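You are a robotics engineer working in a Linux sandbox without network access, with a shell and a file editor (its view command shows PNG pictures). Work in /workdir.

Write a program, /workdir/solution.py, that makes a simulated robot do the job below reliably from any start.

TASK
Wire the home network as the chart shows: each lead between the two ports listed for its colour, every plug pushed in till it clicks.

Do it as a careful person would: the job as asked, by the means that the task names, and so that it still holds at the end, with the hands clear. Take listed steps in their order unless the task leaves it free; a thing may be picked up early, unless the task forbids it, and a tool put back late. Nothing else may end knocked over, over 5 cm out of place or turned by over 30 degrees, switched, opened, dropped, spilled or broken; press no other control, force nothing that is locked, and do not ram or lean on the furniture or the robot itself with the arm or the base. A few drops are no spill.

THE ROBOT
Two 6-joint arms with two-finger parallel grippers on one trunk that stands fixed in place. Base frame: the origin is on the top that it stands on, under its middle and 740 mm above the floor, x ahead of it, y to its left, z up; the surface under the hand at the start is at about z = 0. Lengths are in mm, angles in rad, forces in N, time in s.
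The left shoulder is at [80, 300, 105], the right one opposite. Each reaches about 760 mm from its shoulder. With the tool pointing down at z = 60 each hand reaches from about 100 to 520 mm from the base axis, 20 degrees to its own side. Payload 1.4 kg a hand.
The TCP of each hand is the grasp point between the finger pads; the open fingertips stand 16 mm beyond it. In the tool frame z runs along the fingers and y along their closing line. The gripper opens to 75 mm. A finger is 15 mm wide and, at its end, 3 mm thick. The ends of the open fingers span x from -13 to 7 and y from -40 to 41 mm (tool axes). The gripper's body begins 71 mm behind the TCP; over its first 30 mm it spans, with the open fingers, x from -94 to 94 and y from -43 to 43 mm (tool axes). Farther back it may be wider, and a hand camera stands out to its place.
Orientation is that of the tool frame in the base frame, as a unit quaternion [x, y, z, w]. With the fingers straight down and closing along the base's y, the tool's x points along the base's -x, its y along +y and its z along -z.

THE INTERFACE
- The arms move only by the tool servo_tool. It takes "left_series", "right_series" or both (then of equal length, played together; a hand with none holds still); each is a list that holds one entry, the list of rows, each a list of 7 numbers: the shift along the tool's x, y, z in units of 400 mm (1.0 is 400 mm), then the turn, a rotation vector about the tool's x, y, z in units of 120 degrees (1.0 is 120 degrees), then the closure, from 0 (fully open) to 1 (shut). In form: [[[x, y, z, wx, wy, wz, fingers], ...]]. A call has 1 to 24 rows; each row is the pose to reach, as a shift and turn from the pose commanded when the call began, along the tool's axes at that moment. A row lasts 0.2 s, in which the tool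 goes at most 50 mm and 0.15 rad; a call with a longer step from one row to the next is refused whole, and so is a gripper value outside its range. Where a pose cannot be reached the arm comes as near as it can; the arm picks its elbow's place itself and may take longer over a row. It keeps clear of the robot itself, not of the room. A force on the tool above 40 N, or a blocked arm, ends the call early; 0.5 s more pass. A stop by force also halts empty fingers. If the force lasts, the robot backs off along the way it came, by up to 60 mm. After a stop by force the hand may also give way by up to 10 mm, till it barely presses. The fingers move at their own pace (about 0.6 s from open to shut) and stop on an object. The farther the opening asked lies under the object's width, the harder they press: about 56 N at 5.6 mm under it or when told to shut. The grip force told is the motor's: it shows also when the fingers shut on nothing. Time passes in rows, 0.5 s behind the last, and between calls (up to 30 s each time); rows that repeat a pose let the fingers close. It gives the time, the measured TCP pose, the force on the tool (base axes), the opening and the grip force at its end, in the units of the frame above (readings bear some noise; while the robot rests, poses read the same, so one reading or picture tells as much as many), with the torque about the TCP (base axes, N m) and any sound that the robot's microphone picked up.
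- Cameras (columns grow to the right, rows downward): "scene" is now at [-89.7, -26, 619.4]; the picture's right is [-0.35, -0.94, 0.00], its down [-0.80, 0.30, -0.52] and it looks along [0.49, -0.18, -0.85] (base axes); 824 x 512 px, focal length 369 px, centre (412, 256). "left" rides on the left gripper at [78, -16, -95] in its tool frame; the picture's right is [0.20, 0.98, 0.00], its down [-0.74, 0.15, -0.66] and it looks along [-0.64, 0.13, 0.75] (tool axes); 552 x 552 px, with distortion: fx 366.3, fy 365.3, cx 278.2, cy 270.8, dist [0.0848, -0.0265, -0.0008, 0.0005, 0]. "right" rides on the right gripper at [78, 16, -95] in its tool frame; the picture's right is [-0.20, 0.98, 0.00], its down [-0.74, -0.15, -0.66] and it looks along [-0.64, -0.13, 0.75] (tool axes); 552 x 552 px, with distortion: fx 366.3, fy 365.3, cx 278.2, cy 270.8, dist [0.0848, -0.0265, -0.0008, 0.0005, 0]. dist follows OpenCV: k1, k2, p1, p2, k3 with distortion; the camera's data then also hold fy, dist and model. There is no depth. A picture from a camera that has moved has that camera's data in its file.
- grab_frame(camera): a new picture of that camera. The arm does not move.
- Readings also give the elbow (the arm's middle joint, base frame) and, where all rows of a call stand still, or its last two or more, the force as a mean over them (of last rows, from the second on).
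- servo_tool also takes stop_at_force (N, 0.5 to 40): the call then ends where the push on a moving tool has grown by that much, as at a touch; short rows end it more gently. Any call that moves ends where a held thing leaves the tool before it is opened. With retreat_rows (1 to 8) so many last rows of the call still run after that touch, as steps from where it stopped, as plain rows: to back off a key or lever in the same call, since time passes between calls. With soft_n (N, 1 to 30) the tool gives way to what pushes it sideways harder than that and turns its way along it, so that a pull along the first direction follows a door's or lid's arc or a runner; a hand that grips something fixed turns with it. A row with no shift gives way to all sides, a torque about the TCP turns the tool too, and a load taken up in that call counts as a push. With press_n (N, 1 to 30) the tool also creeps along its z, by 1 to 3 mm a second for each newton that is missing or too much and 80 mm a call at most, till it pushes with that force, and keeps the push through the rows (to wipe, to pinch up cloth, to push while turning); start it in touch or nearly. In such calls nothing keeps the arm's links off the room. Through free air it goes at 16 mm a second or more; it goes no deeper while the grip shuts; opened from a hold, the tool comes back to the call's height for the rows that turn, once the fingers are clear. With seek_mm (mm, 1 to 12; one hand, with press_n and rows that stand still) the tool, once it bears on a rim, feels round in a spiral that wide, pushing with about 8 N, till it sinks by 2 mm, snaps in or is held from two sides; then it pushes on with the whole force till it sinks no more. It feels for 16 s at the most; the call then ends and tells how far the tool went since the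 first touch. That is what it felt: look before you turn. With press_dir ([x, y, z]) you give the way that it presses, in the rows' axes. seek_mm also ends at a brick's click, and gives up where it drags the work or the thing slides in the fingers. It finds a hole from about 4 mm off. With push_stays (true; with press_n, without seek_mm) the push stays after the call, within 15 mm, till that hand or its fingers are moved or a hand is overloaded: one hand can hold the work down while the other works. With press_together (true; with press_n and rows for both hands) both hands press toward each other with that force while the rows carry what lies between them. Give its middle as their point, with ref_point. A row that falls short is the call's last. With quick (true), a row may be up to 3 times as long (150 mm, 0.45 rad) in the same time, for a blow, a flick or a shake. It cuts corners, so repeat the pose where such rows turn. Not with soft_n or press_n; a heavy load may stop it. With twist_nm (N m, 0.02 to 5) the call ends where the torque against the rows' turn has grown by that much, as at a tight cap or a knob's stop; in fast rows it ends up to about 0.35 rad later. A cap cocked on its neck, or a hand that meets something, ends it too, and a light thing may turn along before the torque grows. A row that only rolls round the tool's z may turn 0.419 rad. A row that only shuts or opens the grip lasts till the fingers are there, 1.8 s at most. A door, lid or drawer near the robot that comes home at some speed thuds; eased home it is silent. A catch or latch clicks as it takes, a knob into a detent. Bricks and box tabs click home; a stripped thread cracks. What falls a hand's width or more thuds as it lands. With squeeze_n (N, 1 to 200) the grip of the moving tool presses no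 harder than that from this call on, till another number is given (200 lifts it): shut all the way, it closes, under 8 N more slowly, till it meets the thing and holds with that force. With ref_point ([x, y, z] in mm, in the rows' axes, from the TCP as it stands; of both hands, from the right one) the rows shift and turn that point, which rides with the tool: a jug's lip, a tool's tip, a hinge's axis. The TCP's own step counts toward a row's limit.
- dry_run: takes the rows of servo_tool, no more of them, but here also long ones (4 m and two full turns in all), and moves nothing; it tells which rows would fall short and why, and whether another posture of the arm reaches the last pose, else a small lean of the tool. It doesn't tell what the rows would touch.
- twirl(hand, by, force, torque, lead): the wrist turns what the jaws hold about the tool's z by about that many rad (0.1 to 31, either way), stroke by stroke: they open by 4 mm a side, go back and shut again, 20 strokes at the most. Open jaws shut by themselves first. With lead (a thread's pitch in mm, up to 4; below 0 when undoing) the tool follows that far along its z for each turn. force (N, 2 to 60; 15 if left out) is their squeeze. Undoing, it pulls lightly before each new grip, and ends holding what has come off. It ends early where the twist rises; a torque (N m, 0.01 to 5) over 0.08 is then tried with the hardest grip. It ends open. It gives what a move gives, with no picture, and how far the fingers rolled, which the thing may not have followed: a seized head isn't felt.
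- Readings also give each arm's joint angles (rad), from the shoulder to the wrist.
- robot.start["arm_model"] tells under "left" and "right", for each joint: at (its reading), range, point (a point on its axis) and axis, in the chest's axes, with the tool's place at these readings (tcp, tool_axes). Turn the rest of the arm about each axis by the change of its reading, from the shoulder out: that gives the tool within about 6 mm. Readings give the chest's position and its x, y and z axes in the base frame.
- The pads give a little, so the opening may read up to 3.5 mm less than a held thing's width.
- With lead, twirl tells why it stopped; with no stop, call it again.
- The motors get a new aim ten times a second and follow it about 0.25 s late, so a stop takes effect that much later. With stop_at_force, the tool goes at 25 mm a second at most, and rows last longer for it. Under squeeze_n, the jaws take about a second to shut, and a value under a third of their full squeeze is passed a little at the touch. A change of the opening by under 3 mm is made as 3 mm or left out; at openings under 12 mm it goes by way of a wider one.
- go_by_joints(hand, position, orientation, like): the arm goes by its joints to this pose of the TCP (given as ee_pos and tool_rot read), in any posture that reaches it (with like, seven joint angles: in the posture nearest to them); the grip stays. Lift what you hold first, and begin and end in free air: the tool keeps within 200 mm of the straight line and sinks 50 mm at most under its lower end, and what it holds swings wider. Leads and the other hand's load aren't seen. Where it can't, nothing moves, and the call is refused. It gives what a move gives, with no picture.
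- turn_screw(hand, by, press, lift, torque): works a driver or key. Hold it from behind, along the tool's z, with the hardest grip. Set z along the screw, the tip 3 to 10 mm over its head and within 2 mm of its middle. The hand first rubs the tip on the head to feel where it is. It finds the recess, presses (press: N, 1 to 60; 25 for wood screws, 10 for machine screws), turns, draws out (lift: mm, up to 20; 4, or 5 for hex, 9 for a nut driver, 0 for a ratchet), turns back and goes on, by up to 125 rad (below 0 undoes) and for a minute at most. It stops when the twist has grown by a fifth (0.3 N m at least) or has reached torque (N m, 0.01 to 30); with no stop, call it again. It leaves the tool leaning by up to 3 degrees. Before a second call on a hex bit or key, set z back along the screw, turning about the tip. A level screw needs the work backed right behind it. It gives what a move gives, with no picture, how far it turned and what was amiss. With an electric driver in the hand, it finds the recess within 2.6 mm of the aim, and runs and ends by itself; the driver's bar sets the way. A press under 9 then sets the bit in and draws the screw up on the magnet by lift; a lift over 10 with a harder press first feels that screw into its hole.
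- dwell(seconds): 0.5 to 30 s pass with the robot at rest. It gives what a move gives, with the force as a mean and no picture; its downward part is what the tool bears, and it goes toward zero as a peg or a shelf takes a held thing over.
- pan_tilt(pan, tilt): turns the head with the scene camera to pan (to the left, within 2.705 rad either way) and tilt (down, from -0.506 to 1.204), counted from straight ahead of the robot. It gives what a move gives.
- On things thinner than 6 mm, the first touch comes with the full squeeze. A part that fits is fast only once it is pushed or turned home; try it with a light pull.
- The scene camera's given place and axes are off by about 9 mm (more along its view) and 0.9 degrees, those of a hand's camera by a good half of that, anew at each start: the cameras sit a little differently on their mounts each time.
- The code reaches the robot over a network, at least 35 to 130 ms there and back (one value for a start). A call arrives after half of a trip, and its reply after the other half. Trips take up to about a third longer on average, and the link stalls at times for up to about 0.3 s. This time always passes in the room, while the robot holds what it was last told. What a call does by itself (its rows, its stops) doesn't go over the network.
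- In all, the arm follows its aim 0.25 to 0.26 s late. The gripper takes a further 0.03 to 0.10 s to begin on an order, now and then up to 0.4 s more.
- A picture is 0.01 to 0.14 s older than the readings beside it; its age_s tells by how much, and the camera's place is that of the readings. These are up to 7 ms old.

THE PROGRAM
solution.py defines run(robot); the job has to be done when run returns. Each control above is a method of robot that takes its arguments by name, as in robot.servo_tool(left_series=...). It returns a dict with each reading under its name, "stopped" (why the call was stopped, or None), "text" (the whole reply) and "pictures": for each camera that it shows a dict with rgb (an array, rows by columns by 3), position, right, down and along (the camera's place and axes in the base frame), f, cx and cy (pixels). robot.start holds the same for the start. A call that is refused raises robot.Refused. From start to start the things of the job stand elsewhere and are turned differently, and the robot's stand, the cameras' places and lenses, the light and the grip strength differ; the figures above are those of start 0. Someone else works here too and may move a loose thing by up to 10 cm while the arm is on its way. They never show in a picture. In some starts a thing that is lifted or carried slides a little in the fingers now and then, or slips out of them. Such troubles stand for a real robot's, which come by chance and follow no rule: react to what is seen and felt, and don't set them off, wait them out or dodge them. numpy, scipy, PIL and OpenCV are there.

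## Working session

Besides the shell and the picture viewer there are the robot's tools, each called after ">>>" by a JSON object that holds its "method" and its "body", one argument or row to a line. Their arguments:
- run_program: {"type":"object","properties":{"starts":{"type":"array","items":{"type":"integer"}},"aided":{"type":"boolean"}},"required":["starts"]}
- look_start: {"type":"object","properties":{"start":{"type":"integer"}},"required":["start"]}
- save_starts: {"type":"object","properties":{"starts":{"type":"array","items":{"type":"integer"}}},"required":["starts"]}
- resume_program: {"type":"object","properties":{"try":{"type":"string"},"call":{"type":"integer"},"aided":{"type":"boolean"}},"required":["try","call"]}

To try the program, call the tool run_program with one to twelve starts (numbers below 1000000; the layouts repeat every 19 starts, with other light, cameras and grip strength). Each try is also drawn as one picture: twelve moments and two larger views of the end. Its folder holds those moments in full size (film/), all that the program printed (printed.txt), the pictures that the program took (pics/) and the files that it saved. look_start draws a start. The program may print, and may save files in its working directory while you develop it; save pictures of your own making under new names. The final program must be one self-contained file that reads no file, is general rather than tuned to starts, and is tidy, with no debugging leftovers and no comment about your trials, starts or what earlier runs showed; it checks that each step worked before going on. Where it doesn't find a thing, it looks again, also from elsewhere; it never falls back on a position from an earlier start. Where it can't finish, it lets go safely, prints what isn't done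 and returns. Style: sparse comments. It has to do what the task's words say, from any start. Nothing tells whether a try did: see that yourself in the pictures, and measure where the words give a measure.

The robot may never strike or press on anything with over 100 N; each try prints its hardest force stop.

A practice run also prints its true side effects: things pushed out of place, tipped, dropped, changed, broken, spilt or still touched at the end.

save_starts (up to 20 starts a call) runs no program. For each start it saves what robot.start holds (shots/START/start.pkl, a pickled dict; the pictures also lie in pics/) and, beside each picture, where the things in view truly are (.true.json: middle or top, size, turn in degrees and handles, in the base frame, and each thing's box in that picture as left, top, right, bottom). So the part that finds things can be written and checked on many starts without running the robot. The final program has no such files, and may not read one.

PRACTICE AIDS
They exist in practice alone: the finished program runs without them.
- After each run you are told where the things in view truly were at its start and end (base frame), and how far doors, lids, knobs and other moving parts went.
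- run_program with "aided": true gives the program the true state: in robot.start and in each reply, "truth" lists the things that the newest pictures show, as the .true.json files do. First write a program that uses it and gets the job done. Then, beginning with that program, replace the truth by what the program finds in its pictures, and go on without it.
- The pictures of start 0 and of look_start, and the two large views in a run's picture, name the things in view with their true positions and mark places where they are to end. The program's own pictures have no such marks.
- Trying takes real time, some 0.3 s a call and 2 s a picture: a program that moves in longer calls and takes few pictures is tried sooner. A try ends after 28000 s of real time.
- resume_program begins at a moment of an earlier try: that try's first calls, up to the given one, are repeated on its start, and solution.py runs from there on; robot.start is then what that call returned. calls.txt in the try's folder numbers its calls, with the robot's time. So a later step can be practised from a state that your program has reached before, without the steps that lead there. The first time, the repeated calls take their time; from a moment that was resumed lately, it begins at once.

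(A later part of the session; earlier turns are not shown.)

```bash
cd /workdir; cat src/h_task.py
```

```text
# ---------------------------------------------------------------- the job

LEFT, RIGHT = 0, 1
# The leads in their order, each with the end that goes first and how many of its ends are in after that step.
STEPS = [("purple", LEFT, 2), ("green", RIGHT, 2), ("pink", LEFT, 2), ("teal", LEFT, 1), ("black", RIGHT, 2),
         ("teal", LEFT, 2), ("blue", RIGHT, 2), ("orange", RIGHT, 2), ("red", LEFT, 2), ("yellow", LEFT, 2)]
# Where a lead's plugs can wait: clear of the leads that come before it, and of those that the second end would fall on.
WAITING = {"purple": (-110, -175), "green": (-190, -90), "pink": (-150, -275), "teal": (-130, -440), "black": (-110, -365),
           "blue": (-185, 30), "orange": (-165, 110), "red": (-100, 240), "yellow": (-110, 130)}
FIRST_LOOKS = {
    "left": [(-110, 250, 90, 0, 10), (-150, 140, 110, -10, 0), (-120, 30, 90, 5, 20), (-60, 180, 70, 12, 28)],
    "right": [(-110, -260, 90, 0, 10), (-150, -130, 110, 10, 0), (-150, -400, 110, -5, 0), (-60, -330, 70, -12, 28)],
}
TABLE = (-330, 0, -520, 380)
CARRY = 85.0
SURE = 0.5
GRID = np.moveaxis(np.mgrid[-340:30:2, -560:421:2, 3:4][..., 0], 0, -1).astype(float)


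def cord_length(colour):
    return 270.0 if colour in ("red", "yellow", "black") else 350.0


def leg_length(colour):
    """From a nose to the bend in the middle of the lead."""
    return cord_length(colour) / 2 + 25


def inward(colour, port):
    """Positive if the lead's other port is to the left of this one."""
    return 1 if port == CHART[colour][RIGHT] else -1


def off_bow(colour, points):
    """How far these points lie outside the bow that the lead makes once it is plugged in."""
    left, right = (PORTS[port] for port in CHART[colour])
    half = (left - right) / 2
    depth = 44 + cord_length(colour) / 2 - 0.0045 * half ** 2

    def spread(back):
        return half * (1 - ramp(back, 40, depth) ** 2) ** 0.7

    back, aside = -points[..., :1], np.abs(points[..., 1:2] - (left + right) / 2)
    curve = depth * np.sin(np.linspace(0, np.pi / 2, 32))
    gap = np.hypot(back - curve, aside - spread(curve)).min(-1)
    return np.where((aside < spread(back))[..., 0], -gap, gap)


class Sighting:
    def __init__(self, score, plug, fresh=False):
        self.score, self.plug, self.fresh = score, plug, fresh
        self.middle = middle_of(plug)


class Job:
    def __init__(self, robot):
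        self.robot, self.plugged, self.loose = robot, {}, {colour: [] for colour in CHART}
        self.first = {colour: first for colour, first, _ in STEPS}
        self.staged, self.rolled, self.landed, self.laid = set(), {}, {}, {colour: [] for colour in CHART}
        self.mishap, self.tried_port = None, None
        self.failures, self.rebuffs, self.searches = (dict.fromkeys(CHART, 0) for _ in range(3))
        robot.pan_tilt(pan=0.0, tilt=0.95)
        view = View(robot.grab_frame(camera="scene")["pictures"]["scene"])
        guesses = [turn(a * DEG) @ shift(-x, -60) @ view.told for a in (-4, -2, 0, 2, 4) for x in range(370, 551, 20)]
        self.head = find_row(view, guesses, (160, 15), 12)[0]
        rough = self.head @ inv(view.told)
        self.base = shift(rough[0, 3] + rough[2, 3], rough[1, 3]) @ turn(angles(rough)[0])
        self.hands = [Hand(robot, side, self.base, self.plugged) for side in ("left", "right")]
        for hand in self.hands:
            for view in hand.calibrate(FIRST_LOOKS[hand.side]):
                self.note_plugs(view)
            hand.withdraw()

    def open_ports(self, colour):
        return [port for port in CHART[colour] if port not in self.plugged]

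    def bows(self):
        return [colour for colour in CHART if not self.open_ports(colour)]

    def likely(self, colour):
        return [seen for seen in self.loose[colour] if seen.score > 0.22][:len(self.open_ports(colour))]

    def use(self, hand):
        for other in self.hands:
            if other is not hand:
                other.withdraw()
        return hand

    def hands_for(self, y):
        return self.hands if y > self.base[1, 3] else self.hands[::-1]

    def pick(self, hand, colour, plug, hold, places=AT_REAR):
        black = [seen.middle[1] for seen in self.likely("black")] + [PORTS[port] for port in CHART["black"]]
        return self.use(hand).pick(colour, plug, hold, plug[1, 3] < max(black) + 80, places)

    def note_plugs(self, view, sought=None):
        """Brings the places of the loose plugs up to date."""
        x, y, _ = view.T[:3, 3]
        area = (max(x + 15, TABLE[0]), x + 270, max(y - 170, TABLE[2]), min(y + 170, TABLE[3])) if view.on_hand else TABLE
        for colour in CHART:
            if not self.open_ports(colour) or colour == "black" and not view.on_hand:
                continue
            found = [Sighting(score, plug, view.on_hand) for score, plug in find_plugs(view, colour, area, colour == sought)]
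            for old in self.loose[colour]:
                spots = carry(old.plug, [(0, 0, 0), (-20, -8, 0), (-20, 8, 0), (-45, 0, 0)])
                same = [new for new in found if np.linalg.norm(new.middle - old.middle) < 12]
                if view.shows(view.project(spots)).all() and not same:
                    old.score *= 0.6 if not view.on_hand else 0.3 if np.hypot(*spots[0, :2] - (x, y)) < 240 else 0.9
                if not same or old.score > same[0].score and (old.fresh or not view.on_hand):
                    found = [new for new in found if new not in same] + [old]
            self.loose[colour] = sorted((seen for seen in found if seen.score > 0.12), key=lambda seen: -seen.score)[:4]

    def overview(self):
        for hand in self.hands:
            hand.withdraw()
        self.scene = View(self.robot.grab_frame(camera="scene")["pictures"]["scene"])
        self.scene.T = self.head
        balance(self.scene)
        for port, colour in self.plugged.items():
            hide_plug(self.scene, colour, seat(port, shape_of(colour).nose[0]))
        self.note_plugs(self.scene)

    def look_at(self, x, y, z=90, yaw=0.0, sought=None):
        hand = self.use(self.hands_for(y)[0])
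        hand.opening = 70
        hand.travel(hand.within_reach(x - 35 * np.cos(yaw), y - 35 * np.sin(yaw), z, yaw), pace=40, rest=3)
        view = hand.look()
        self.note_plugs(view, sought)
        return view

    def places_to_look(self, colour):
        def unsure(z):
            return [(*seen.middle[:2], z) for seen in self.loose[colour] if not (seen.fresh and seen.score > SURE)][:2]

        middles = [seen.middle[:2] for seen in self.likely(colour)]
        if middles:
            yield *np.mean(middles, 0), 90
        yield from unsure(90)
        self.overview()
        yield from [(x - 20, y, z) for x, y, z in unsure(110)]
        near = np.mean(middles, 0)[1] if middles else PORTS[self.open_ports(colour)[0]]
        yield from sorted([(x, y, 130) for x in (-90, -220) for y in range(-440, 321, 150)],
                          key=lambda place: abs(place[1] - near))[:4 + 4 * self.searches[colour]]
        yield from unsure(80)

    def locate(self, colour):
        """The loose plugs of a lead, freshly seen, from left to right."""
        count = len(self.open_ports(colour))
        for seen in self.loose[colour]:
            seen.score, seen.fresh = min(seen.score, 0.45), False
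        for k, place in enumerate(self.places_to_look(colour)):
            yaw = (0, 20, -20)[(k // 3 + self.searches[colour]) % 3] * DEG
            with suppress(Mishap):
                self.look_at(*place, yaw, colour if k or self.searches[colour] else None)
            if sum(seen.fresh and seen.score > SURE for seen in self.loose[colour]) >= count:
                break
        plugs = [seen.plug for seen in self.likely(colour) if seen.fresh]
        self.searches[colour] = 0 if plugs else self.searches[colour] + 1
        if not plugs:
            raise Mishap("no plug in sight")
        across = np.mean([T[:3, 1] for T in plugs], 0) + (0, 0.5, 0)
        return sorted(plugs, key=lambda T: -middle_of(T) @ across)

    def expect(self, colour, *plugs):
        """Notes where the loose plugs of a lead should now be."""
        self.loose[colour] = [Sighting(0.45, plug) for plug in plugs if plug is not None]

    def crowding(self, colour, mate, ahead):
        """How much lies on each cell of the table, or will once the leads ahead are in."""
        taken = np.float32(clutter(self.scene, GRID, [c for c in HUES if c != colour]) | (GRID[..., 0] > -6))
        others = [seen.plug for other in CHART if other != colour for seen in self.likely(other)]
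        for plug in others + [mate] * (mate is not None):
            along, aside, _ = np.moveaxis(carry(inv(level(plug)), GRID), -1, 0)
            taken += 2 * (np.hypot(along + 22, aside) < 16) + 0.5 * (np.abs(along + 85) < 50) * (np.abs(aside) < 4)
        for other in set(ahead) | set(self.bows()):
            gap = off_bow(other, GRID)
            taken += 5 * (gap < 8) + 0.06 * ramp(gap, 45, 8)
        return taken

    def spots(self, colour, wishes, mate, ahead=(), beside=0.0):
        """Places to lay a plug, the best first: near a wish and clear of other leads. Beside leaves room to its left."""
        x, y, _ = np.moveaxis(GRID, -1, 0)
        taken = self.crowding(colour, None if beside else mate, ahead)
        stale = sum(30 * (np.hypot(x - T[0, 3], y - T[1, 3]) < 22) for T in self.laid[colour][-3:])
        allowed = (x >= -270) & (x <= -30) & (y >= -490) & (y <= 340) & (x % 8 == 0) & (y % 8 == 0)
        for port in set(CHART[colour]) & set(self.plugged):
            allowed &= np.hypot(x - 12, y - PORTS[port]) < cord_length(colour) + 10
        options = []
        for k, wish in enumerate(wishes):
            around = np.moveaxis(np.mgrid[-80:81:2, -80:81:2, 0:1][..., 0], 0, -1) @ wish[:3, :3]
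            footprint = (np.abs(around[..., 0] + 24) < 27) & (np.abs(around[..., 1] - beside / 2) < 16 + abs(beside) / 2)
            cost = 2 * cv2.filter2D(taken, -1, np.float32(footprint)) + np.hypot(x - wish[0, 3], y - wish[1, 3]) + stale + 6 * k
            if mate is not None and not beside:
                cost += 3 * np.maximum(25 - (y - mate[1, 3]) * np.sign(wish[1, 3] - mate[1, 3]), 0)
            options += zip(cost[allowed], x[allowed], y[allowed], [heading(wish)] * allowed.sum())
        return [lying(colour, *option[1:]) for option in sorted(options)[:500]]

    def wishes(self, colour, plug, mate, ahead):
        """Where a plug would lie best, and how far to its left its mate will follow it."""
        if len(self.open_ports(colour)) == 1:
            port = next(port for port in CHART[colour] if port in self.plugged)
            side = np.sign(heading(plug)) if 45 < abs(heading(plug)) / DEG < 135 else inward(colour, port)
            bend = lying(colour, 5 - leg_length(colour), PORTS[port] + 30 * side)
            return [bend @ turn(side * a * DEG) @ shift(leg_length(colour) - 15) for a in (85, 100, 70, 55, 115, 40)], 0.0
        side = 0.0 if mate is None else np.sign(middle_of(plug)[1] - middle_of(mate)[1])
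        place = lying(colour, *WAITING[colour])
        if mate is not None and np.linalg.norm((mate - place)[:2, 3]) < 55 and not any(
                self.blocks(colour, middle_of(mate), other) for other in ahead):
            return [lying(colour, mate[0, 3], mate[1, 3] + 42 * side)], 0.0
        return [place @ shift(0, 20 * side)], -40 * side * (plug[0, 3] > place[0, 3] + 60)

    def ways(self, colour, plug, holds, y):
        """The hands and holds that can take a plug. After a failure another comes first."""
        ways = [(hand, hold) for hold in holds for hand in self.hands_for(y) if hand.takes(colour, plug, hold)]
        plain = [way for way in ways if way[1][1] != np.pi]
        turned = self.failures[colour] % max(len(plain), 1)
        return plain[turned:] + plain[:turned] + ways[len(plain):]

    def fit_for(self, colour, target):
        """Whether a hand that reaches an open port of this lead can take a plug from here."""
        return any(hand.takes(colour, target, along=-4) and any(
            hand.reaches(grasp_pose(colour, seat(port, 15))) for port in self.open_ports(colour)) for hand in self.hands)

    def move_plug(self, colour, plug, mate, ahead=()):
        """Lays a plug in a clear place, from where it can be taken to its port."""
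        self.overview()
        wishes, beside = self.wishes(colour, plug, mate, ahead)
        targets, ways = self.spots(colour, wishes, mate, ahead, beside), self.ways(colour, plug, FIRM + LIGHT, plug[1, 3])
        way = next(((hand, hold) for target in targets if ways and self.fit_for(colour, target) for hand, hold in ways
                    if hand.takes(colour, target, (hold[0], np.pi * (hold[1] == np.pi)))), None)
        if way is None:
            raise Cramped("the plug is out of reach")
        self.pick(way[0], colour, plug, way[1], ANYWHERE)
        self.set_down(way[0], targets, mate, beside)

    def set_down(self, hand, targets, mate, beside=0.0):
        colour, here = hand.colour, hand.tool() @ hand.held
        target = next((T for T in targets if hand.can_lay(T) and self.fit_for(colour, T)),
                      lying(colour, min(here[0, 3], -70), here[1, 3], heading(here)))
        self.expect(colour, target, target @ shift(0, beside) if beside else mate)
        self.laid[colour].append(target)
        route = [raised(level(here), CARRY)]
        if beside:
            route += [raised(shift(*here[:3, 3]), CARRY + 20)] + [shift(-d, 0, 60) @ target for d in (20, 35)]
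        hand.bring(*route, shift(0, 0, 55) @ target)
        hand.lay(target)

    def blocks(self, colour, middle, other):
        """Whether a plug that lies here is in the way of another lead."""
        case = (colour, len(self.open_ports(colour)), other)
        return (off_bow(other, middle) < 14 + 12 * ramp(middle[0], -50, -130)
                or case == ("yellow", 2, "red") and middle[1] > PORTS["firewall LAN"]
                or case == ("teal", 1, "black") and middle[0] > -140)

    def in_the_way(self, colour, other):
        return [seen.plug for seen in self.likely(colour) if self.blocks(colour, seen.middle, other)]

    def clear(self, step):
        """Moves the plugs of later leads out from where this lead will lie."""
        colour = STEPS[step][0]
        later = [name for name, _, ends in STEPS[step:] if ends == 2]
        tries = dict.fromkeys(CHART, 0)
        self.overview()
        while True:
            waiting = [other for other in CHART if other != colour and tries[other] < 4 and self.in_the_way(other, colour)]
            if not waiting:
                return
            other = min(waiting, key=tries.get)
            tries[other] += 1
            with self.attempt(other):
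                plugs = self.locate(other)
                blocking = [T for T in plugs if any(T is block for block in self.in_the_way(other, colour))]
                if blocking:
                    # The plug on the side that the lead is to go to, or that the noses point to, moves away from its mate.
                    leftward = WAITING[other][1] - blocking[-1][1, 3] - 20
                    leftward = leftward if abs(leftward) > 70 else heading(blocking[0])
                    plug = blocking[(tries[other] + (leftward > 0)) % len(blocking)]
                    ahead = later[:(later + [other]).index(other)]
                    self.move_plug(other, plug, next((T for T in plugs if T is not plug), None), ahead)
                    self.locate(other)

    @contextmanager
    def attempt(self, colour):
        """Where a step fails, the hands put down what they hold."""
        self.mishap = None
        try:
            yield
        except Mishap as mishap:
            self.failures[colour] += 1
            self.rebuffs[colour] += isinstance(mishap, Unseated)
            self.mishap = mishap
            for hand in self.hands:
                if hand.held is not None:
                    self.put_down(hand)

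    def put_down(self, hand):
        colour = hand.colour
        with suppress(Mishap):
            hand.back_out()
            here = hand.tool() @ hand.held
            others = [seen.plug for seen in self.loose[colour]] if len(self.open_ports(colour)) == 2 else []
            mate = others[-1] if others else None
            self.set_down(hand, self.spots(colour, self.wishes(colour, here, mate, ())[0], mate), mate)
        if hand.held is not None:
            with suppress(Mishap):
                here = hand.tool() @ hand.held
                hand.lay(lying(colour, min(here[0, 3], -60), here[1, 3], heading(here)))
        if hand.held is not None:
            with suppress(Mishap):
                hand.let_go(hand.width + 10)

    def landing(self, colour, port, mate):
        """Where the mate comes to lie as the other plug goes to this port, and whether that is a clear place."""
        side, leg = inward(colour, port), leg_length(colour)
        bend = np.array([13 - leg, PORTS[port] + 20 * side, mate[2, 3]])
        way = middle_of(mate) - bend
        far = np.linalg.norm(way) + 22
        plug = shift(*bend) @ turn(np.arctan2(way[1], way[0])) @ shift(min(max(far, 0.65 * far + 0.35 * leg), leg + 12))
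        points = carry(plug, [(-10, 0, 0), (-45, 0, 0)])
        margin = 14 + 14 * (points[:, 0] > -90)
        return plug, all((off_bow(other, points) > margin).all() for other in self.bows()) and side * way[1] > 20

    def latch_side(self, colour, plug):
        """Of a plug on its side: positive if its latch points to the left."""
        left = 0.0
        for side in (1, -1):
            hand = next((hand for hand in self.hands_for(plug[1, 3] + 150 * side)
                         if hand.takes(colour, plug, (TILT, -side * ASKANCE))), None)
            if hand:
                left += side * self.use(hand).flank(colour, plug, side)
        return left

    def turn_over(self, colour, plug, mate, lie):
        """Rolls a plug that is not upright a quarter turn. From its back it goes over its mate, like a page."""
        toward = (-70 - plug[1, 3]) if mate is None else (inv(level(plug)) @ mate)[1, 3]
        side, wanted = np.sign(toward), level(plug)
        if lie == ON_SIDE:
            lean = 0.5 * self.rolled.get(colour, 0) + 0.05 * side
            side = np.sign(lean - (self.latch_side(colour, plug) if shape_of(colour) is NETWORK else 0))
        elif mate is not None and abs(toward) < 70:
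            wanted = wanted @ shift(0, toward + 50 * side)
        self.overview()
        landings = self.spots(colour, [shift(min(-70 - wanted[0, 3], 0)) @ wanted], mate)[::4]
        for hand in self.hands_for(plug[1, 3] + 100 * side):
            hold = next((hold for hold in LIGHT[:3] if hand.takes(colour, plug, hold)), None)
            route = hold and hand.roll_route(colour, plug, side, landings)
            if route:
                self.pick(hand, colour, plug, hold)
                self.rolled[colour], self.landed[colour], self.rebuffs[colour] = side, middle_of(route[-1]), 0
                self.expect(colour, lying(colour, *route[-1][:2, 3], heading(route[-1])), mate)
                return hand.roll(route)
        raise Cramped("no room to roll the plug")

    def plug_end(self, colour, shuffle):
        """Plugs in one end of a lead, or lays a plug so that this can be done."""
        plugs, ports = self.locate(colour), self.open_ports(colour)
        if colour in self.landed:
            landed = self.landed.pop(colour)
            self.first[colour] = int(np.argmin([np.linalg.norm(middle_of(T) - landed) for T in plugs]))
        end = self.first[colour] % len(ports)
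        plug, port = plugs[min(end, len(plugs) - 1)], ports[end]
        mate, landing = next((T for T in plugs if T is not plug), None), None
        if mate is not None:
            landing, safe = self.landing(colour, port, mate)
            if not safe and colour not in self.staged:
                self.move_plug(colour, mate, plug)
                return self.staged.add(colour)
        ways = [(hand, hold) for hand, hold in self.ways(colour, plug, FIRM, (plug[1, 3] + 2 * PORTS[port]) / 3)
                if hand.reaches(grasp_pose(colour, seat(port, 15)))]
        if ways and not shuffle:
            hand, hold = ways[0]
            with suppress(Cramped):
                lie = self.pick(hand, colour, plug, hold)
                # A USB plug shows which way up it is only by not going in.
                if lie != UPRIGHT or shape_of(colour) is USB and self.rebuffs[colour] > 2:
                    hand.let_go(hand.width + 10)
                    return self.turn_over(colour, plug, mate, lie)
                self.rolled.pop(colour, None)
                self.expect(colour, landing)
                route = [raised(level(plug), CARRY)]
                if mate is not None and abs(mate[1, 3] - plug[1, 3]) < 100:
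                    route.append(shift(min(plug[0, 3], -30), plug[1, 3] + np.clip(PORTS[port] - plug[1, 3], -120, 120), CARRY))
                hand.bring(*route, shift(-30, PORTS[port], 72))
                self.tried_port = port
                return hand.plug_in(port)
        self.move_plug(colour, plug, mate)

    def inspect(self, ports):
        """Looks at these ports. Notes which are empty, and pushes home a plug that is only part way in."""
        view = None
        for port in sorted(ports, key=PORTS.get):
            colour = next(colour for colour in CHART if port in CHART[colour])
            with self.attempt(colour):
                if view is None or abs(view.T[1, 3] - PORTS[port]) > 50:
                    view = self.look_at(0, PORTS[port] + 25, 85)
                    view.hidden = view.behind_hand
                if not view.placed:
                    continue
                short = shortfall(view, colour, port)
                if short is None:
                    self.plugged.pop(port, None)
                elif short > 3.5 or port not in self.plugged:
                    self.plugged.pop(port, None)
                    self.mend(port, colour)

    def mend(self, port, colour):
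        grasp = grasp_pose(colour, seat(port, 8), (44 * DEG, 0.0))
        hand = self.use(max(self.hands_for(PORTS[port]), key=lambda hand: hand.reaches(grasp)))
        hand.opening, hand.clicked = 25, False
        hand.travel(shift(0, 0, 30) @ grasp)
        hand.finish(port, colour)

    def wire(self, colour, ends):
        self.mishap = None
        for _ in range(14):
            if 2 - len(self.open_ports(colour)) >= ends or self.searches[colour] > 2:
                break
            shuffle, self.tried_port = isinstance(self.mishap, Fumbled), None
            with self.attempt(colour):
                self.plug_end(colour, shuffle)
            if self.mishap and self.failures[colour] % 5 == 0:
                self.first[colour] = 1 - self.first[colour]
                self.rolled.pop(colour, None)
            if self.mishap and self.tried_port:
                self.inspect([self.tried_port])
        self.searches[colour] = 0

    def run(self):
        with self.attempt("black"):
            self.locate("black")
        for _ in range(3):
            for step, (colour, _, ends) in enumerate(STEPS):
                if ends == 2 and self.open_ports(colour):
                    with self.attempt(colour):
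                        self.clear(step)
                self.wire(colour, ends)
            self.inspect(list(self.plugged))
            if len(self.bows()) == len(CHART):
                break
        for hand in self.hands:
            with suppress(Mishap):
                hand.withdraw()
        for colour in CHART:
            for port in self.open_ports(colour):
                print(f"Not done: the {colour} lead is not in {port}.")


def run(robot):
    Job(robot).run()
```

```bash
cd /workdir; cat src/g_hand.py
```

```text
# ---------------------------------------------------------------- what a hand does with a plug

TILT = 30 * DEG
CRUISE = 78.0
CORD = 5.5
ASKANCE = 55 * DEG
# Holds, each the fingers' tilt and the hand's turn against the plug. The firm ones can push it home.
FIRM = [(TILT, a * DEG) for a in (0, 22, -22)]
LIGHT = [(8 * DEG, a * DEG) for a in (0, 25, -25, 180)]
# Places for the pads, each how far ahead of the body's rear, whether above the cords, and how poor a choice it is.
AT_REAR = [(d, False, 0.1 * abs(d)) for d in (0, -2, 2, 4, 6)]
ANYWHERE = (AT_REAR + [(d, False, 1.0) for d in (9, 12, 15)] + [(d, True, 2.8 + 0.03 * d) for d in (0, 4, 8, 12)]
            + [(d, False, 1.7 - 0.05 * d) for d in range(-26, -57, -5)])
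UPRIGHT, ON_SIDE, INVERTED = range(3)


class Cramped(Mishap):
    """The plug cannot be taken as it lies."""


class Fumbled(Mishap):
    """The fingers did not get hold of the plug."""


class Unseated(Mishap):
    """The plug did not go home."""


def raised(T, z):
    return shift(0, 0, max(z - T[2, 3], 0)) @ T


def level(plug):
    return shift(*plug[:3, 3]) @ turn(heading(plug))


def lying(colour, x, y, yaw=0.0):
    return shift(x, y, shape_of(colour).rest) @ turn(yaw)


def grasp_pose(colour, plug, hold=FIRM[0], along=0.0, aside=0.0):
    """The tool with its pads so far ahead of the rear of the plug's body, and down to its underside."""
    shape = shape_of(colour)
    pads = shift(*carry(plug, (shape.back + 7.5 + along, 0, 0))) @ turn(heading(plug) + hold[1])
    tilt = hold[0] + np.clip(plug[2, 0], -0.35, 0.07)
    return pads @ hand_pose((-5, aside, -shape.rest), 0, tilt) @ shift(-5, 0, -16)


class Surroundings:
    """What lies round a plug, on a half-millimetre grid.

    The cords of plugged leads are off the table near the row. Dark tells whether the black lead may be near.
    """

    def __init__(self, view, colour, plug, plugged, dark):
        self.shape = shape = shape_of(colour)
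        self.plug, self.ports = level(plug), np.array([PORTS[port] for port in plugged])
        xs, ys = np.arange(-100, 20, 0.5), np.arange(-40, 40.1, 0.5)
        x, y = np.meshgrid(xs, ys, indexing="ij")
        points = grid_on(level(plug), xs, ys, 3 - shape.rest)
        half = np.where(x > shape.back, shape.body[1] / 2, np.where(x > -shape.length, 4.2, CORD / 2))
        foreign = [other for other in HUES if other != colour]
        self.covered = clutter(view, grid_on(plug, xs[80:200], ys[76:85], 4), foreign).sum() > 40

        hidden = view.hidden.copy()
        for box in (shape.nose_box, shape.body_box):
            view.hide(carry(inv(view.T) @ plug, corners(box + [[-0.5], [0.5]])))
        same, bright, white, black = (clutter(view, points, colours) for colours in ([colour], HUES, ["white"], ["black"]))
        rise = ramp(points[..., :1], -140, -50) * (0, 0, 24)
        hung = {other for port, other in plugged.items() if abs(PORTS[port] - plug[1, 3]) < 80} - {colour, "black"}
        hanging = np.any([clutter(view, points + k * rise, [other]) for k in (0.5, 0.75, 1) for other in hung]
                         + [points[..., 0] > -3], 0) & (rise[..., 2] > 4)
        view.hidden = hidden

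        def thick(mask, radius):
            return cv2.morphologyEx(np.uint8(mask), cv2.MORPH_OPEN, disc(radius)) > 0

        own = (np.abs(y) < half) & (x < 0)
        # What is dark right beside a lead is its shadow.
        black &= dark & (cv2.dilate(np.uint8(bright | white | own), disc(11)) == 0)
        self.own = own | thick(same & bright & (np.abs(y) < half + 2 + 6 * ramp(-x, 40, 70)), 1)
        near = cv2.dilate(np.uint8(self.own), disc(2)) > 0
        self.high = (thick(bright & ~near | black, 8) | thick(white | hanging, 2)) & ~near
        self.low = thick(bright | black, 2) & ~near | self.high

    def strikes(self, pads, hold):
        """Whether the upper part of the fingers would meet the row or a plug in it."""
        ahead = np.linspace(-25, 15, 9) if hold in FIRM else np.linspace(-10, 34, 9)
        x, y, _ = grid_on(self.plug @ pads, ahead, np.linspace(-19, 19, 9), 0).reshape(-1, 3).T
        return x.max() > -1 or (np.abs(y[x > -50, None] - self.ports) < 7).any()

    def fingers(self, hold, places):
        """The best of these places, then the fingers' offset to the left, their opening and the room that they have."""
        span, across = np.meshgrid(np.arange(-11, 5.5) if hold in FIRM else np.arange(-7, 7.5), np.arange(-28, 28.1, 0.5))
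        offsets, options = across[:, 0], []
        for along, above, cost in places:
            pads = shift(self.shape.back + 7.5 + along) @ turn(hold[1])
            others = self.high if above else self.low
            room = 0.5 * cv2.distanceTransform(np.uint8(~(self.own | others)), cv2.DIST_L2, 3)
            spots = 2 * (carry(pads, np.dstack([span, across, 0 * span]))[..., 1::-1] + (40, 100))
            # The jaws must not sweep anything else in.
            met = offsets[sample(np.float32(others), spots).max(1) > 0.5]
            beyond = (offsets >= met[met >= 0].min(initial=99)) | (offsets <= met[met <= 0].max(initial=-99))
            free = np.minimum(sample(room, spots).min(1) - 1.7, np.where(beyond, -2, 5.5))
            merit = free - 0.12 * np.abs(np.abs(offsets) - (9 if along > -10 else 5))
            left, right = (np.where(side * offsets > 0, merit, -np.inf).argmax() for side in (1, -1))
            least = min(free[left], free[right])
            if not self.strikes(pads, hold) and (along > -10 or least > 0.3):
                options.append((min(merit[left], merit[right]) - cost - 4 * (least < 0.3), along, above,
                                (offsets[left] + offsets[right]) / 2, offsets[left] - offsets[right] - 3.2, least))
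        if not options:
            raise Cramped("no room for the fingers")
        return max(options)[1:]


class Hand(Arm):
    gripped, covered = 0.0, False

    def go(self, *targets, **how):
        """A move through free air."""
        self.move(*targets, **how)
        self.adrift |= np.abs((self.aim - self.q) / LAG).max() > 5
        self.check()

    def check(self):
        stopped, self.stopped = self.stopped, False
        if self.held is not None and self.width < max(self.gripped - 1.5, 0.7):
            self.gripped = self.width
            if self.width < 0.7:
                self.held = None
            raise Mishap("the plug slipped")
        if stopped:
            raise Mishap("the arm was stopped")

    def travel(self, target, height=CRUISE, **how):
        self.go(raised(self.tool(), height), raised(target, height), target, **how)

    def within_reach(self, x, y, z, yaw=0.0, tilt=14 * DEG):
        """The nearest pose to this one that the arm can take."""
        x = min(x, -45)
        for dx, dy in sorted(np.mgrid[-80:81:20, -100:101:20].reshape(2, -1).T.tolist(), key=np.linalg.norm):
            tool = hand_pose((x + dx, y + dy, z), yaw, tilt)
            if x + dx <= -45 and self.reaches(tool):
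                return tool
        raise Mishap("out of reach")

    def takes(self, colour, plug, hold=FIRM[0], along=0.0):
        grasp = grasp_pose(colour, plug, hold, along)
        return self.reaches(grasp) and self.reaches(shift(0, 0, 55) @ grasp)

    def withdraw(self):
        """Goes to its own side, out of the other hand's way."""
        home = hand_pose((*carry(self.base, (300, 345 if self.side == "left" else -345, 0))[:2], 150), 0, 12 * DEG)
        if np.linalg.norm((self.tool() - home)[:3, 3]) > 30:
            try:
                self.go(raised(self.tool(), CRUISE), home, pace=40, rest=0)
            except Mishap:
                self.play([self.joints(T, self.chain.at)[0] for T in (raised(self.tool(), 150), home)])
                self.check()

    def calibrate(self, poses):
        """Finds the camera's place on the hand and the arm's errors. Gives the pictures."""
        shots = []
        for x, y, z, yaw, tilt in poses:
            self.go(self.within_reach(x, y, z, yaw * DEG, tilt * DEG), pace=40, rest=3)
            shots.append((self.picture(), self.q))
        brightest = View(self.robot.start["pictures"][self.side])
        brightest.rgb = np.max([brightest.rgb] + [view.rgb for view, _ in shots], 0)
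        self.mount = fit_mount(brightest, self.width, self.told_mount)[0]
        for k, (view, self.q) in enumerate(shots):
            hide_fingers(view, self.mount, self.width)
            start, guess = None, self.tool() @ self.mount
            if k < 2:
                at = shift(*guess[:3, 3])
                start = find_row(view, [at @ turn(a * DEG, 0, b * DEG) @ shift(dx) @ inv(at) @ guess
                                        for a in (-4, 0, 4) for b in (-3, 0, 3) for dx in (-15, 0, 15)], (40, 30), 6)[0]
            view.placed = self.sight(view, True, start)
            balance(view)
        return [view for view, _ in shots]

    def close_look(self, learn=True, both=False):
        view = self.look(learn)
        hide_fingers(view, self.mount, self.width, both)
        view.tool = view.T @ inv(self.mount)
        return view

    def hover(self, colour, plug, hold, roughly=False):
        """Looks at a plug from just above it. Gives the picture and the plug's pose."""
        self.travel(shift(0, 0, 32) @ grasp_pose(colour, plug, hold), settle=True)
        view = self.close_look(both=True)
        fitted, good = fit_lying(view, colour, plug)
        if good.sum() >= max(16, 0.4 * len(good)):
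            return view, fitted
        x, y, _ = middle_of(plug)
        found = find_plugs(view, colour, (x - 16, x + 16, y - 16, y + 16), True)
        if not found:
            raise Mishap("the plug is not there")
        if not roughly:
            raise Cramped("the plug does not show well")
        return view, grounded(view, colour, found[0][1])

    def flank(self, colour, plug, side):
        """Looks at the left or right of a plug that lies on its side. Positive if its latch is there."""
        self.opening = 60
        view, plug = self.hover(colour, plug, (TILT, -side * ASKANCE))
        plug = plug @ turn(0, 0, -side * 90 * DEG)
        return latch_aside(view, fit_plug(view, colour, plug, plug, (2, 2, 2, 0.1, 0.04, 0.06), FINE, 4)[0])

    def descend(self, grasp, careful):
        """Lowers the open fingers. False if they come to rest on something."""
        if careful or abs((inv(grasp) @ self.tool())[1, 3]) > 3:
            self.go(shift(0, 0, 24) @ grasp, pace=8, settle=True)
        self.move(shift(0, 0, 20) @ grasp, grasp, pace=6)
        if self.stopped or self.tool()[2, 3] > grasp[2, 3] + 18:
            self.let_go(self.opening)
            raise Fumbled("the fingers met something")
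        return self.tool()[2, 3] < grasp[2, 3] + 7

    def shut(self):
        self.grip(0, 5)
        self.gripped = self.width

    def pick(self, colour, plug, hold, dark, places=AT_REAR):
        """Takes hold of a plug. Tells which way up it lies."""
        shape = shape_of(colour)
        self.opening = 32
        view, plug = self.hover(colour, plug, hold, places is ANYWHERE)
        around = Surroundings(view, colour, plug, self.plugged, dark)
        along, above, aside, opening, room = around.fingers(hold, places)
        if room < 0.5 and places is AT_REAR:
            raise Cramped("no room for the fingers")
        self.opening, self.covered = opening if room > -1 else opening + 3, around.covered
        plug = self.tool() @ inv(view.tool) @ plug
        for dodge in np.array([0, 1.8, -1.8]) * np.copysign(1, aside):
            grasp = shift(0, 0, 0.75 * shape.rest if above else -2) @ grasp_pose(colour, plug, hold, along, aside - dodge)
            if self.descend(grasp, room < 3.5 or dodge):
                break
        guess, on_body, latch = inv(self.tool()) @ plug, along > -10, 0.0
        if on_body:
            view = self.close_look(learn=False, both=True)
            guess, tips = view.tool @ guess, carry(view.tool, (5, 0, 16))[2]
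            plug = fit_plug(view, colour, guess, guess, (2, 2, 2, 0.03, 0.02, 0.04), (6,) + FINE, 10)[0]
            guess, latch = inv(view.tool) @ grounded(view, colour, plug, tips * (tips < 3)), latch_up(view, plug)
        self.shut()
        # A plug that is only to be moved may be caught across its corners.
        widest = shape.body[1] + (4.5 if places is ANYWHERE and room > 1 else 0.3)
        if self.stopped or not (shape.body[2] - 2.5 < self.width < widest if on_body else 1 < self.width < 7):
            self.let_go(self.width + 10)
            raise Fumbled("the grip missed")
        # The jaws centre the plug and square it to themselves.
        pivot = shift(shape.back + 7.5 + along)
        guess = guess @ pivot
        axis, across = unit(guess[:3, 0] * (1, 0, 1)), np.array([0, np.sign(guess[1, 1]), 0])
        guess = pose(np.array([axis, across, np.cross(axis, across)]).T, guess[:3, 3] * (1, 0, 1))
        self.held, self.colour = guess @ inv(pivot), colour
        if places is ANYWHERE:
            self.gripped = 0.0
            return None
        view = self.close_look(learn=False)
        latch += latch_up(view, self.refit(view)[0])
        return ON_SIDE if self.width < shape.body[1] - 2 else INVERTED if latch < 2 and shape is NETWORK else UPRIGHT

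    def holding(self, plug):
        """The tool's pose for the held plug to be here."""
        return plug @ inv(self.held)

    def bring(self, *places, pace=22):
        """Lifts the held plug, from under a cord if need be, and carries it through those of these poses that are in reach."""
        here = self.tool() @ self.held
        drawn = self.holding(shift(*(-40 * level(here)[:2, 0]), 1) @ here)
        if self.covered and self.reaches(drawn):
            self.go(drawn, raised(drawn, CRUISE), pace=12, rest=0)
        else:
            self.go(raised(self.tool(), 45), pace=12, rest=0)
        self.covered = False
        tools = [self.holding(plug) for plug in places]
        self.go(*[tool for tool in tools[:-1] if self.reaches(tool)], tools[-1], pace=pace, rest=0)

    def let_go(self, opening):
        self.held = None
        self.grip(opening)
        self.move(raised(shift(0, 0, 25) @ self.tool(), CRUISE), pace=15, rest=0)
        self.stopped = False

    def lay(self, plug):
        # The hand's body clears the table only up to a certain tilt.
        plug = plug @ turn(0, max(np.arccos(np.clip(-self.holding(plug)[2, 2], -1, 1)) - 35 * DEG, 0))
        self.go(self.holding(shift(0, 0, 14) @ plug), self.holding(plug), pace=10)
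        self.let_go(self.width + 10)

    def roll_route(self, colour, plug, side, landings):
        """Poses that turn a plug about a quarter over to that side, above the first of these places that allows it."""
        held = inv(grasp_pose(colour, plug, LIGHT[0])) @ plug
        body = corners(np.array([[-94, -43, -101], [94, 43, -71]]))
        trials = np.mgrid[:len(landings), -60:61:15, 66:85:6].reshape(3, -1).T
        for k, yaw, roll in trials[np.argsort(trials[:, 0] + np.abs(trials[:, 1] - heading(plug) / DEG) - 3 * trials[:, 2])]:
            flat = shift(*middle_of(landings[k])[:2]) @ turn(yaw * DEG) @ shift(22)
            end = flat @ turn(0, 0, -side * roll * DEG)
            low = carry(end @ inv(held), body)
            if low[:, 0].max() > (-50 if self.plugged else -20) or not TABLE[2] < carry(end @ inv(held), (0, 0, -250))[1] < TABLE[3]:
                continue
            end = shift(0, 0, max(16 - low[:, 2].min(), 30)) @ end
            route = [raised(flat @ shift(0, -40 * side), 75), raised(shift(*-20 * side * flat[:3, 1]) @ end, 100), end]
            if all(self.reaches(T @ inv(held), 0.25) for T in route[::-1]):
                return route
        return None

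    def roll(self, route):
        self.bring(*route, pace=16)
        self.go(self.holding(route[-1]))
        self.held = None
        self.grip(40, 4)
        back = self.tool() @ shift(0, 0, -25)
        self.go(back, shift(0, 0, 40) @ back, pace=10, rest=0)
        self.go(self.within_reach(*carry(route[-1], (-40, 0, 0))[:2], 120), pace=25, rest=0)

    def refit(self, view):
        """Finds the plug between the fingers anew, also where it has slid. Gives the fit and the share of edges that agree."""
        guess, eye = view.tool @ self.held, view.T[:3, 3]
        plug, _, good = fit_plug(view, self.colour, guess, guess, (0.6, 0.3, 0.6, 0.01, 0.02, 0.012), FINE)
        share = good.sum() / max(len(good), 1)
        if share < 0.55:
            slid, _, better = fit_plug(view, self.colour, guess, guess, (3, 0.3, 3, 0.01, 0.1, 0.012), (6,) + FINE, 16)
            if better.sum() > max(1.25 * good.sum(), 0.55 * len(better)):
                plug, share = slid, better.mean()
        # A small change in the plug's distance is not believed.
        farther = np.linalg.norm(middle_of(plug) - eye) - np.linalg.norm(middle_of(guess) - eye)
        self.held = inv(view.tool) @ shift(*unit(eye - middle_of(plug)) * np.clip(farther, -5, 5)) @ plug
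        return plug, share

    def offset(self, port):
        """Where the held plug's nose is seen to be, from the port's mouth."""
        return (inv(seat(port, 0)) @ self.close_look(learn=False).tool @ self.held)[:3, 3]

    def rock(self, port, force, depth, cycles=3, thrust=0.0):
        """Pushes the held plug on, rocking it from side to side. Thrust along the fingers adds to what the wrist can give."""
        tool = self.holding(seat(port, depth))
        q = self.joints(tool)[0]
        push, twisting = self.bearing(q, np.eye(6)[0]), self.bearing(q, 1100 * np.eye(6)[5])
        push *= min(force, ((0.45 - np.abs(twisting)) / np.abs(push)).min())
        T, J = self.chain.forward(q + self.error[6:12])
        push += thrust * T[:3, 2] @ J[:3] / STIFFNESS
        return self.play([q - SAG + push + way * twisting for way in (1, 1, -1, -1) * cycles + (0,)])

    def ease(self, port, depth):
        q = self.joints(self.holding(seat(port, depth)))[0]
        self.play([q - SAG + self.bearing(q, 2 * np.eye(6)[0]) + SHAKE * a for a in (1.5, -1.2, 0.9, 0)])

    def enter(self, port):
        """Sets the held plug's nose into the port."""
        self.go(self.holding(shift(0, 0, 25) @ seat(port, -18)), self.holding(seat(port, -10)), pace=15)
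        share = self.refit(self.close_look())[1]
        if share < 0.3 or abs(np.arccos(-self.holding(np.eye(4))[2, 2]) - TILT) > 15 * DEG:
            raise Mishap("the plug has shifted between the fingers")
        lean, last = np.zeros(2), np.full(2, np.inf)
        for dither in [(0, 0), (0, 0), (0, 1.5), (0, -1.5), (1.5, 0), (-1.5, 0), (0, 3), (0, -3)]:
            back, ahead = (self.holding(seat(port, depth) @ shift(0, *lean + dither)) for depth in (-8, 2.5))
            aims, q = self.path((back, 4), (ahead, 2.5))
            self.play(aims + [aims[-1] + self.bearing(q, np.array([f, 0, 0, 0, 0, 0])) for f in (0, 1.5, 3.5, 3.5)])
            self.check()
            seen = self.offset(port)
            depth, miss = seen[0], seen[1:]
            if np.linalg.norm(miss) > 12:
                break
            # A nose that comes to the same place whatever the aim is caught by the port's mouth.
            caught = np.linalg.norm(miss - last) < 0.5
            if caught or np.linalg.norm(miss - dither) < 2 or depth > 1.5 and np.linalg.norm(miss) < 3.8:
                self.rock(port, 20 if caught else 12, 4, 2, 4 * caught)
                seen = self.offset(port)
                if self.clicked or seen[0] > np.clip(depth + 1.5, 2, 4.5) and np.linalg.norm(seen[1:]) < 3.8:
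                    return
            lean, last = np.clip(lean - 0.8 * (miss - dither), -8, 8), miss
        raise Unseated("the plug missed its port")

    def press(self, port, forces):
        """Pushes the plug on till it clicks."""
        home = shape_of(self.colour).nose[0]
        for force, thrust in forces:
            if self.clicked or not self.rock(port, force, home - 2, 3, thrust):
                break
        self.ease(port, home if self.clicked else home - 4)

    def push_home(self, port, colour, tilt):
        """Takes a half-seated plug with the hand low behind it, which gives a harder push, and presses it on."""
        shape = shape_of(colour)
        plug = seat(port, shape.nose[0] - 4)
        grasp = grasp_pose(colour, plug, (tilt, 0.0), -1)
        self.held = None
        self.grip(shape.body[1] + 10)
        self.go(shift(0, 0, 16) @ grasp, pace=10, settle=True)
        self.look()
        self.go(grasp, pace=5)
        self.shut()
        self.held, self.colour = inv(self.close_look(learn=False).tool) @ plug, colour
        self.check()
        self.press(port, [(24, 3), (30, 7), (30, 11), (30, 0)])

    def finish(self, port, colour):
        for tilt in (44, 48):
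            if not self.clicked:
                self.push_home(port, colour, tilt * DEG)
        if not self.clicked:
            raise Unseated("no click")
        self.plugged[port] = colour
        self.let_go(self.width + 11)

    def plug_in(self, port):
        self.clicked = False
        self.enter(port)
        self.press(port, [(18, 4), (24, 7), (24, 11)])
        self.finish(port, self.colour)

    def can_lay(self, plug):
        return self.reaches(self.holding(plug)) and self.reaches(shift(0, 0, 55) @ self.holding(plug))

    def back_out(self):
        """Draws the held plug straight back, if it is at a port."""
        here = self.tool() @ self.held
        if here[0, 3] > -30 and here[2, 3] > 15:
            self.go(self.holding(shift(-30 - here[0, 3]) @ here), pace=6)
```

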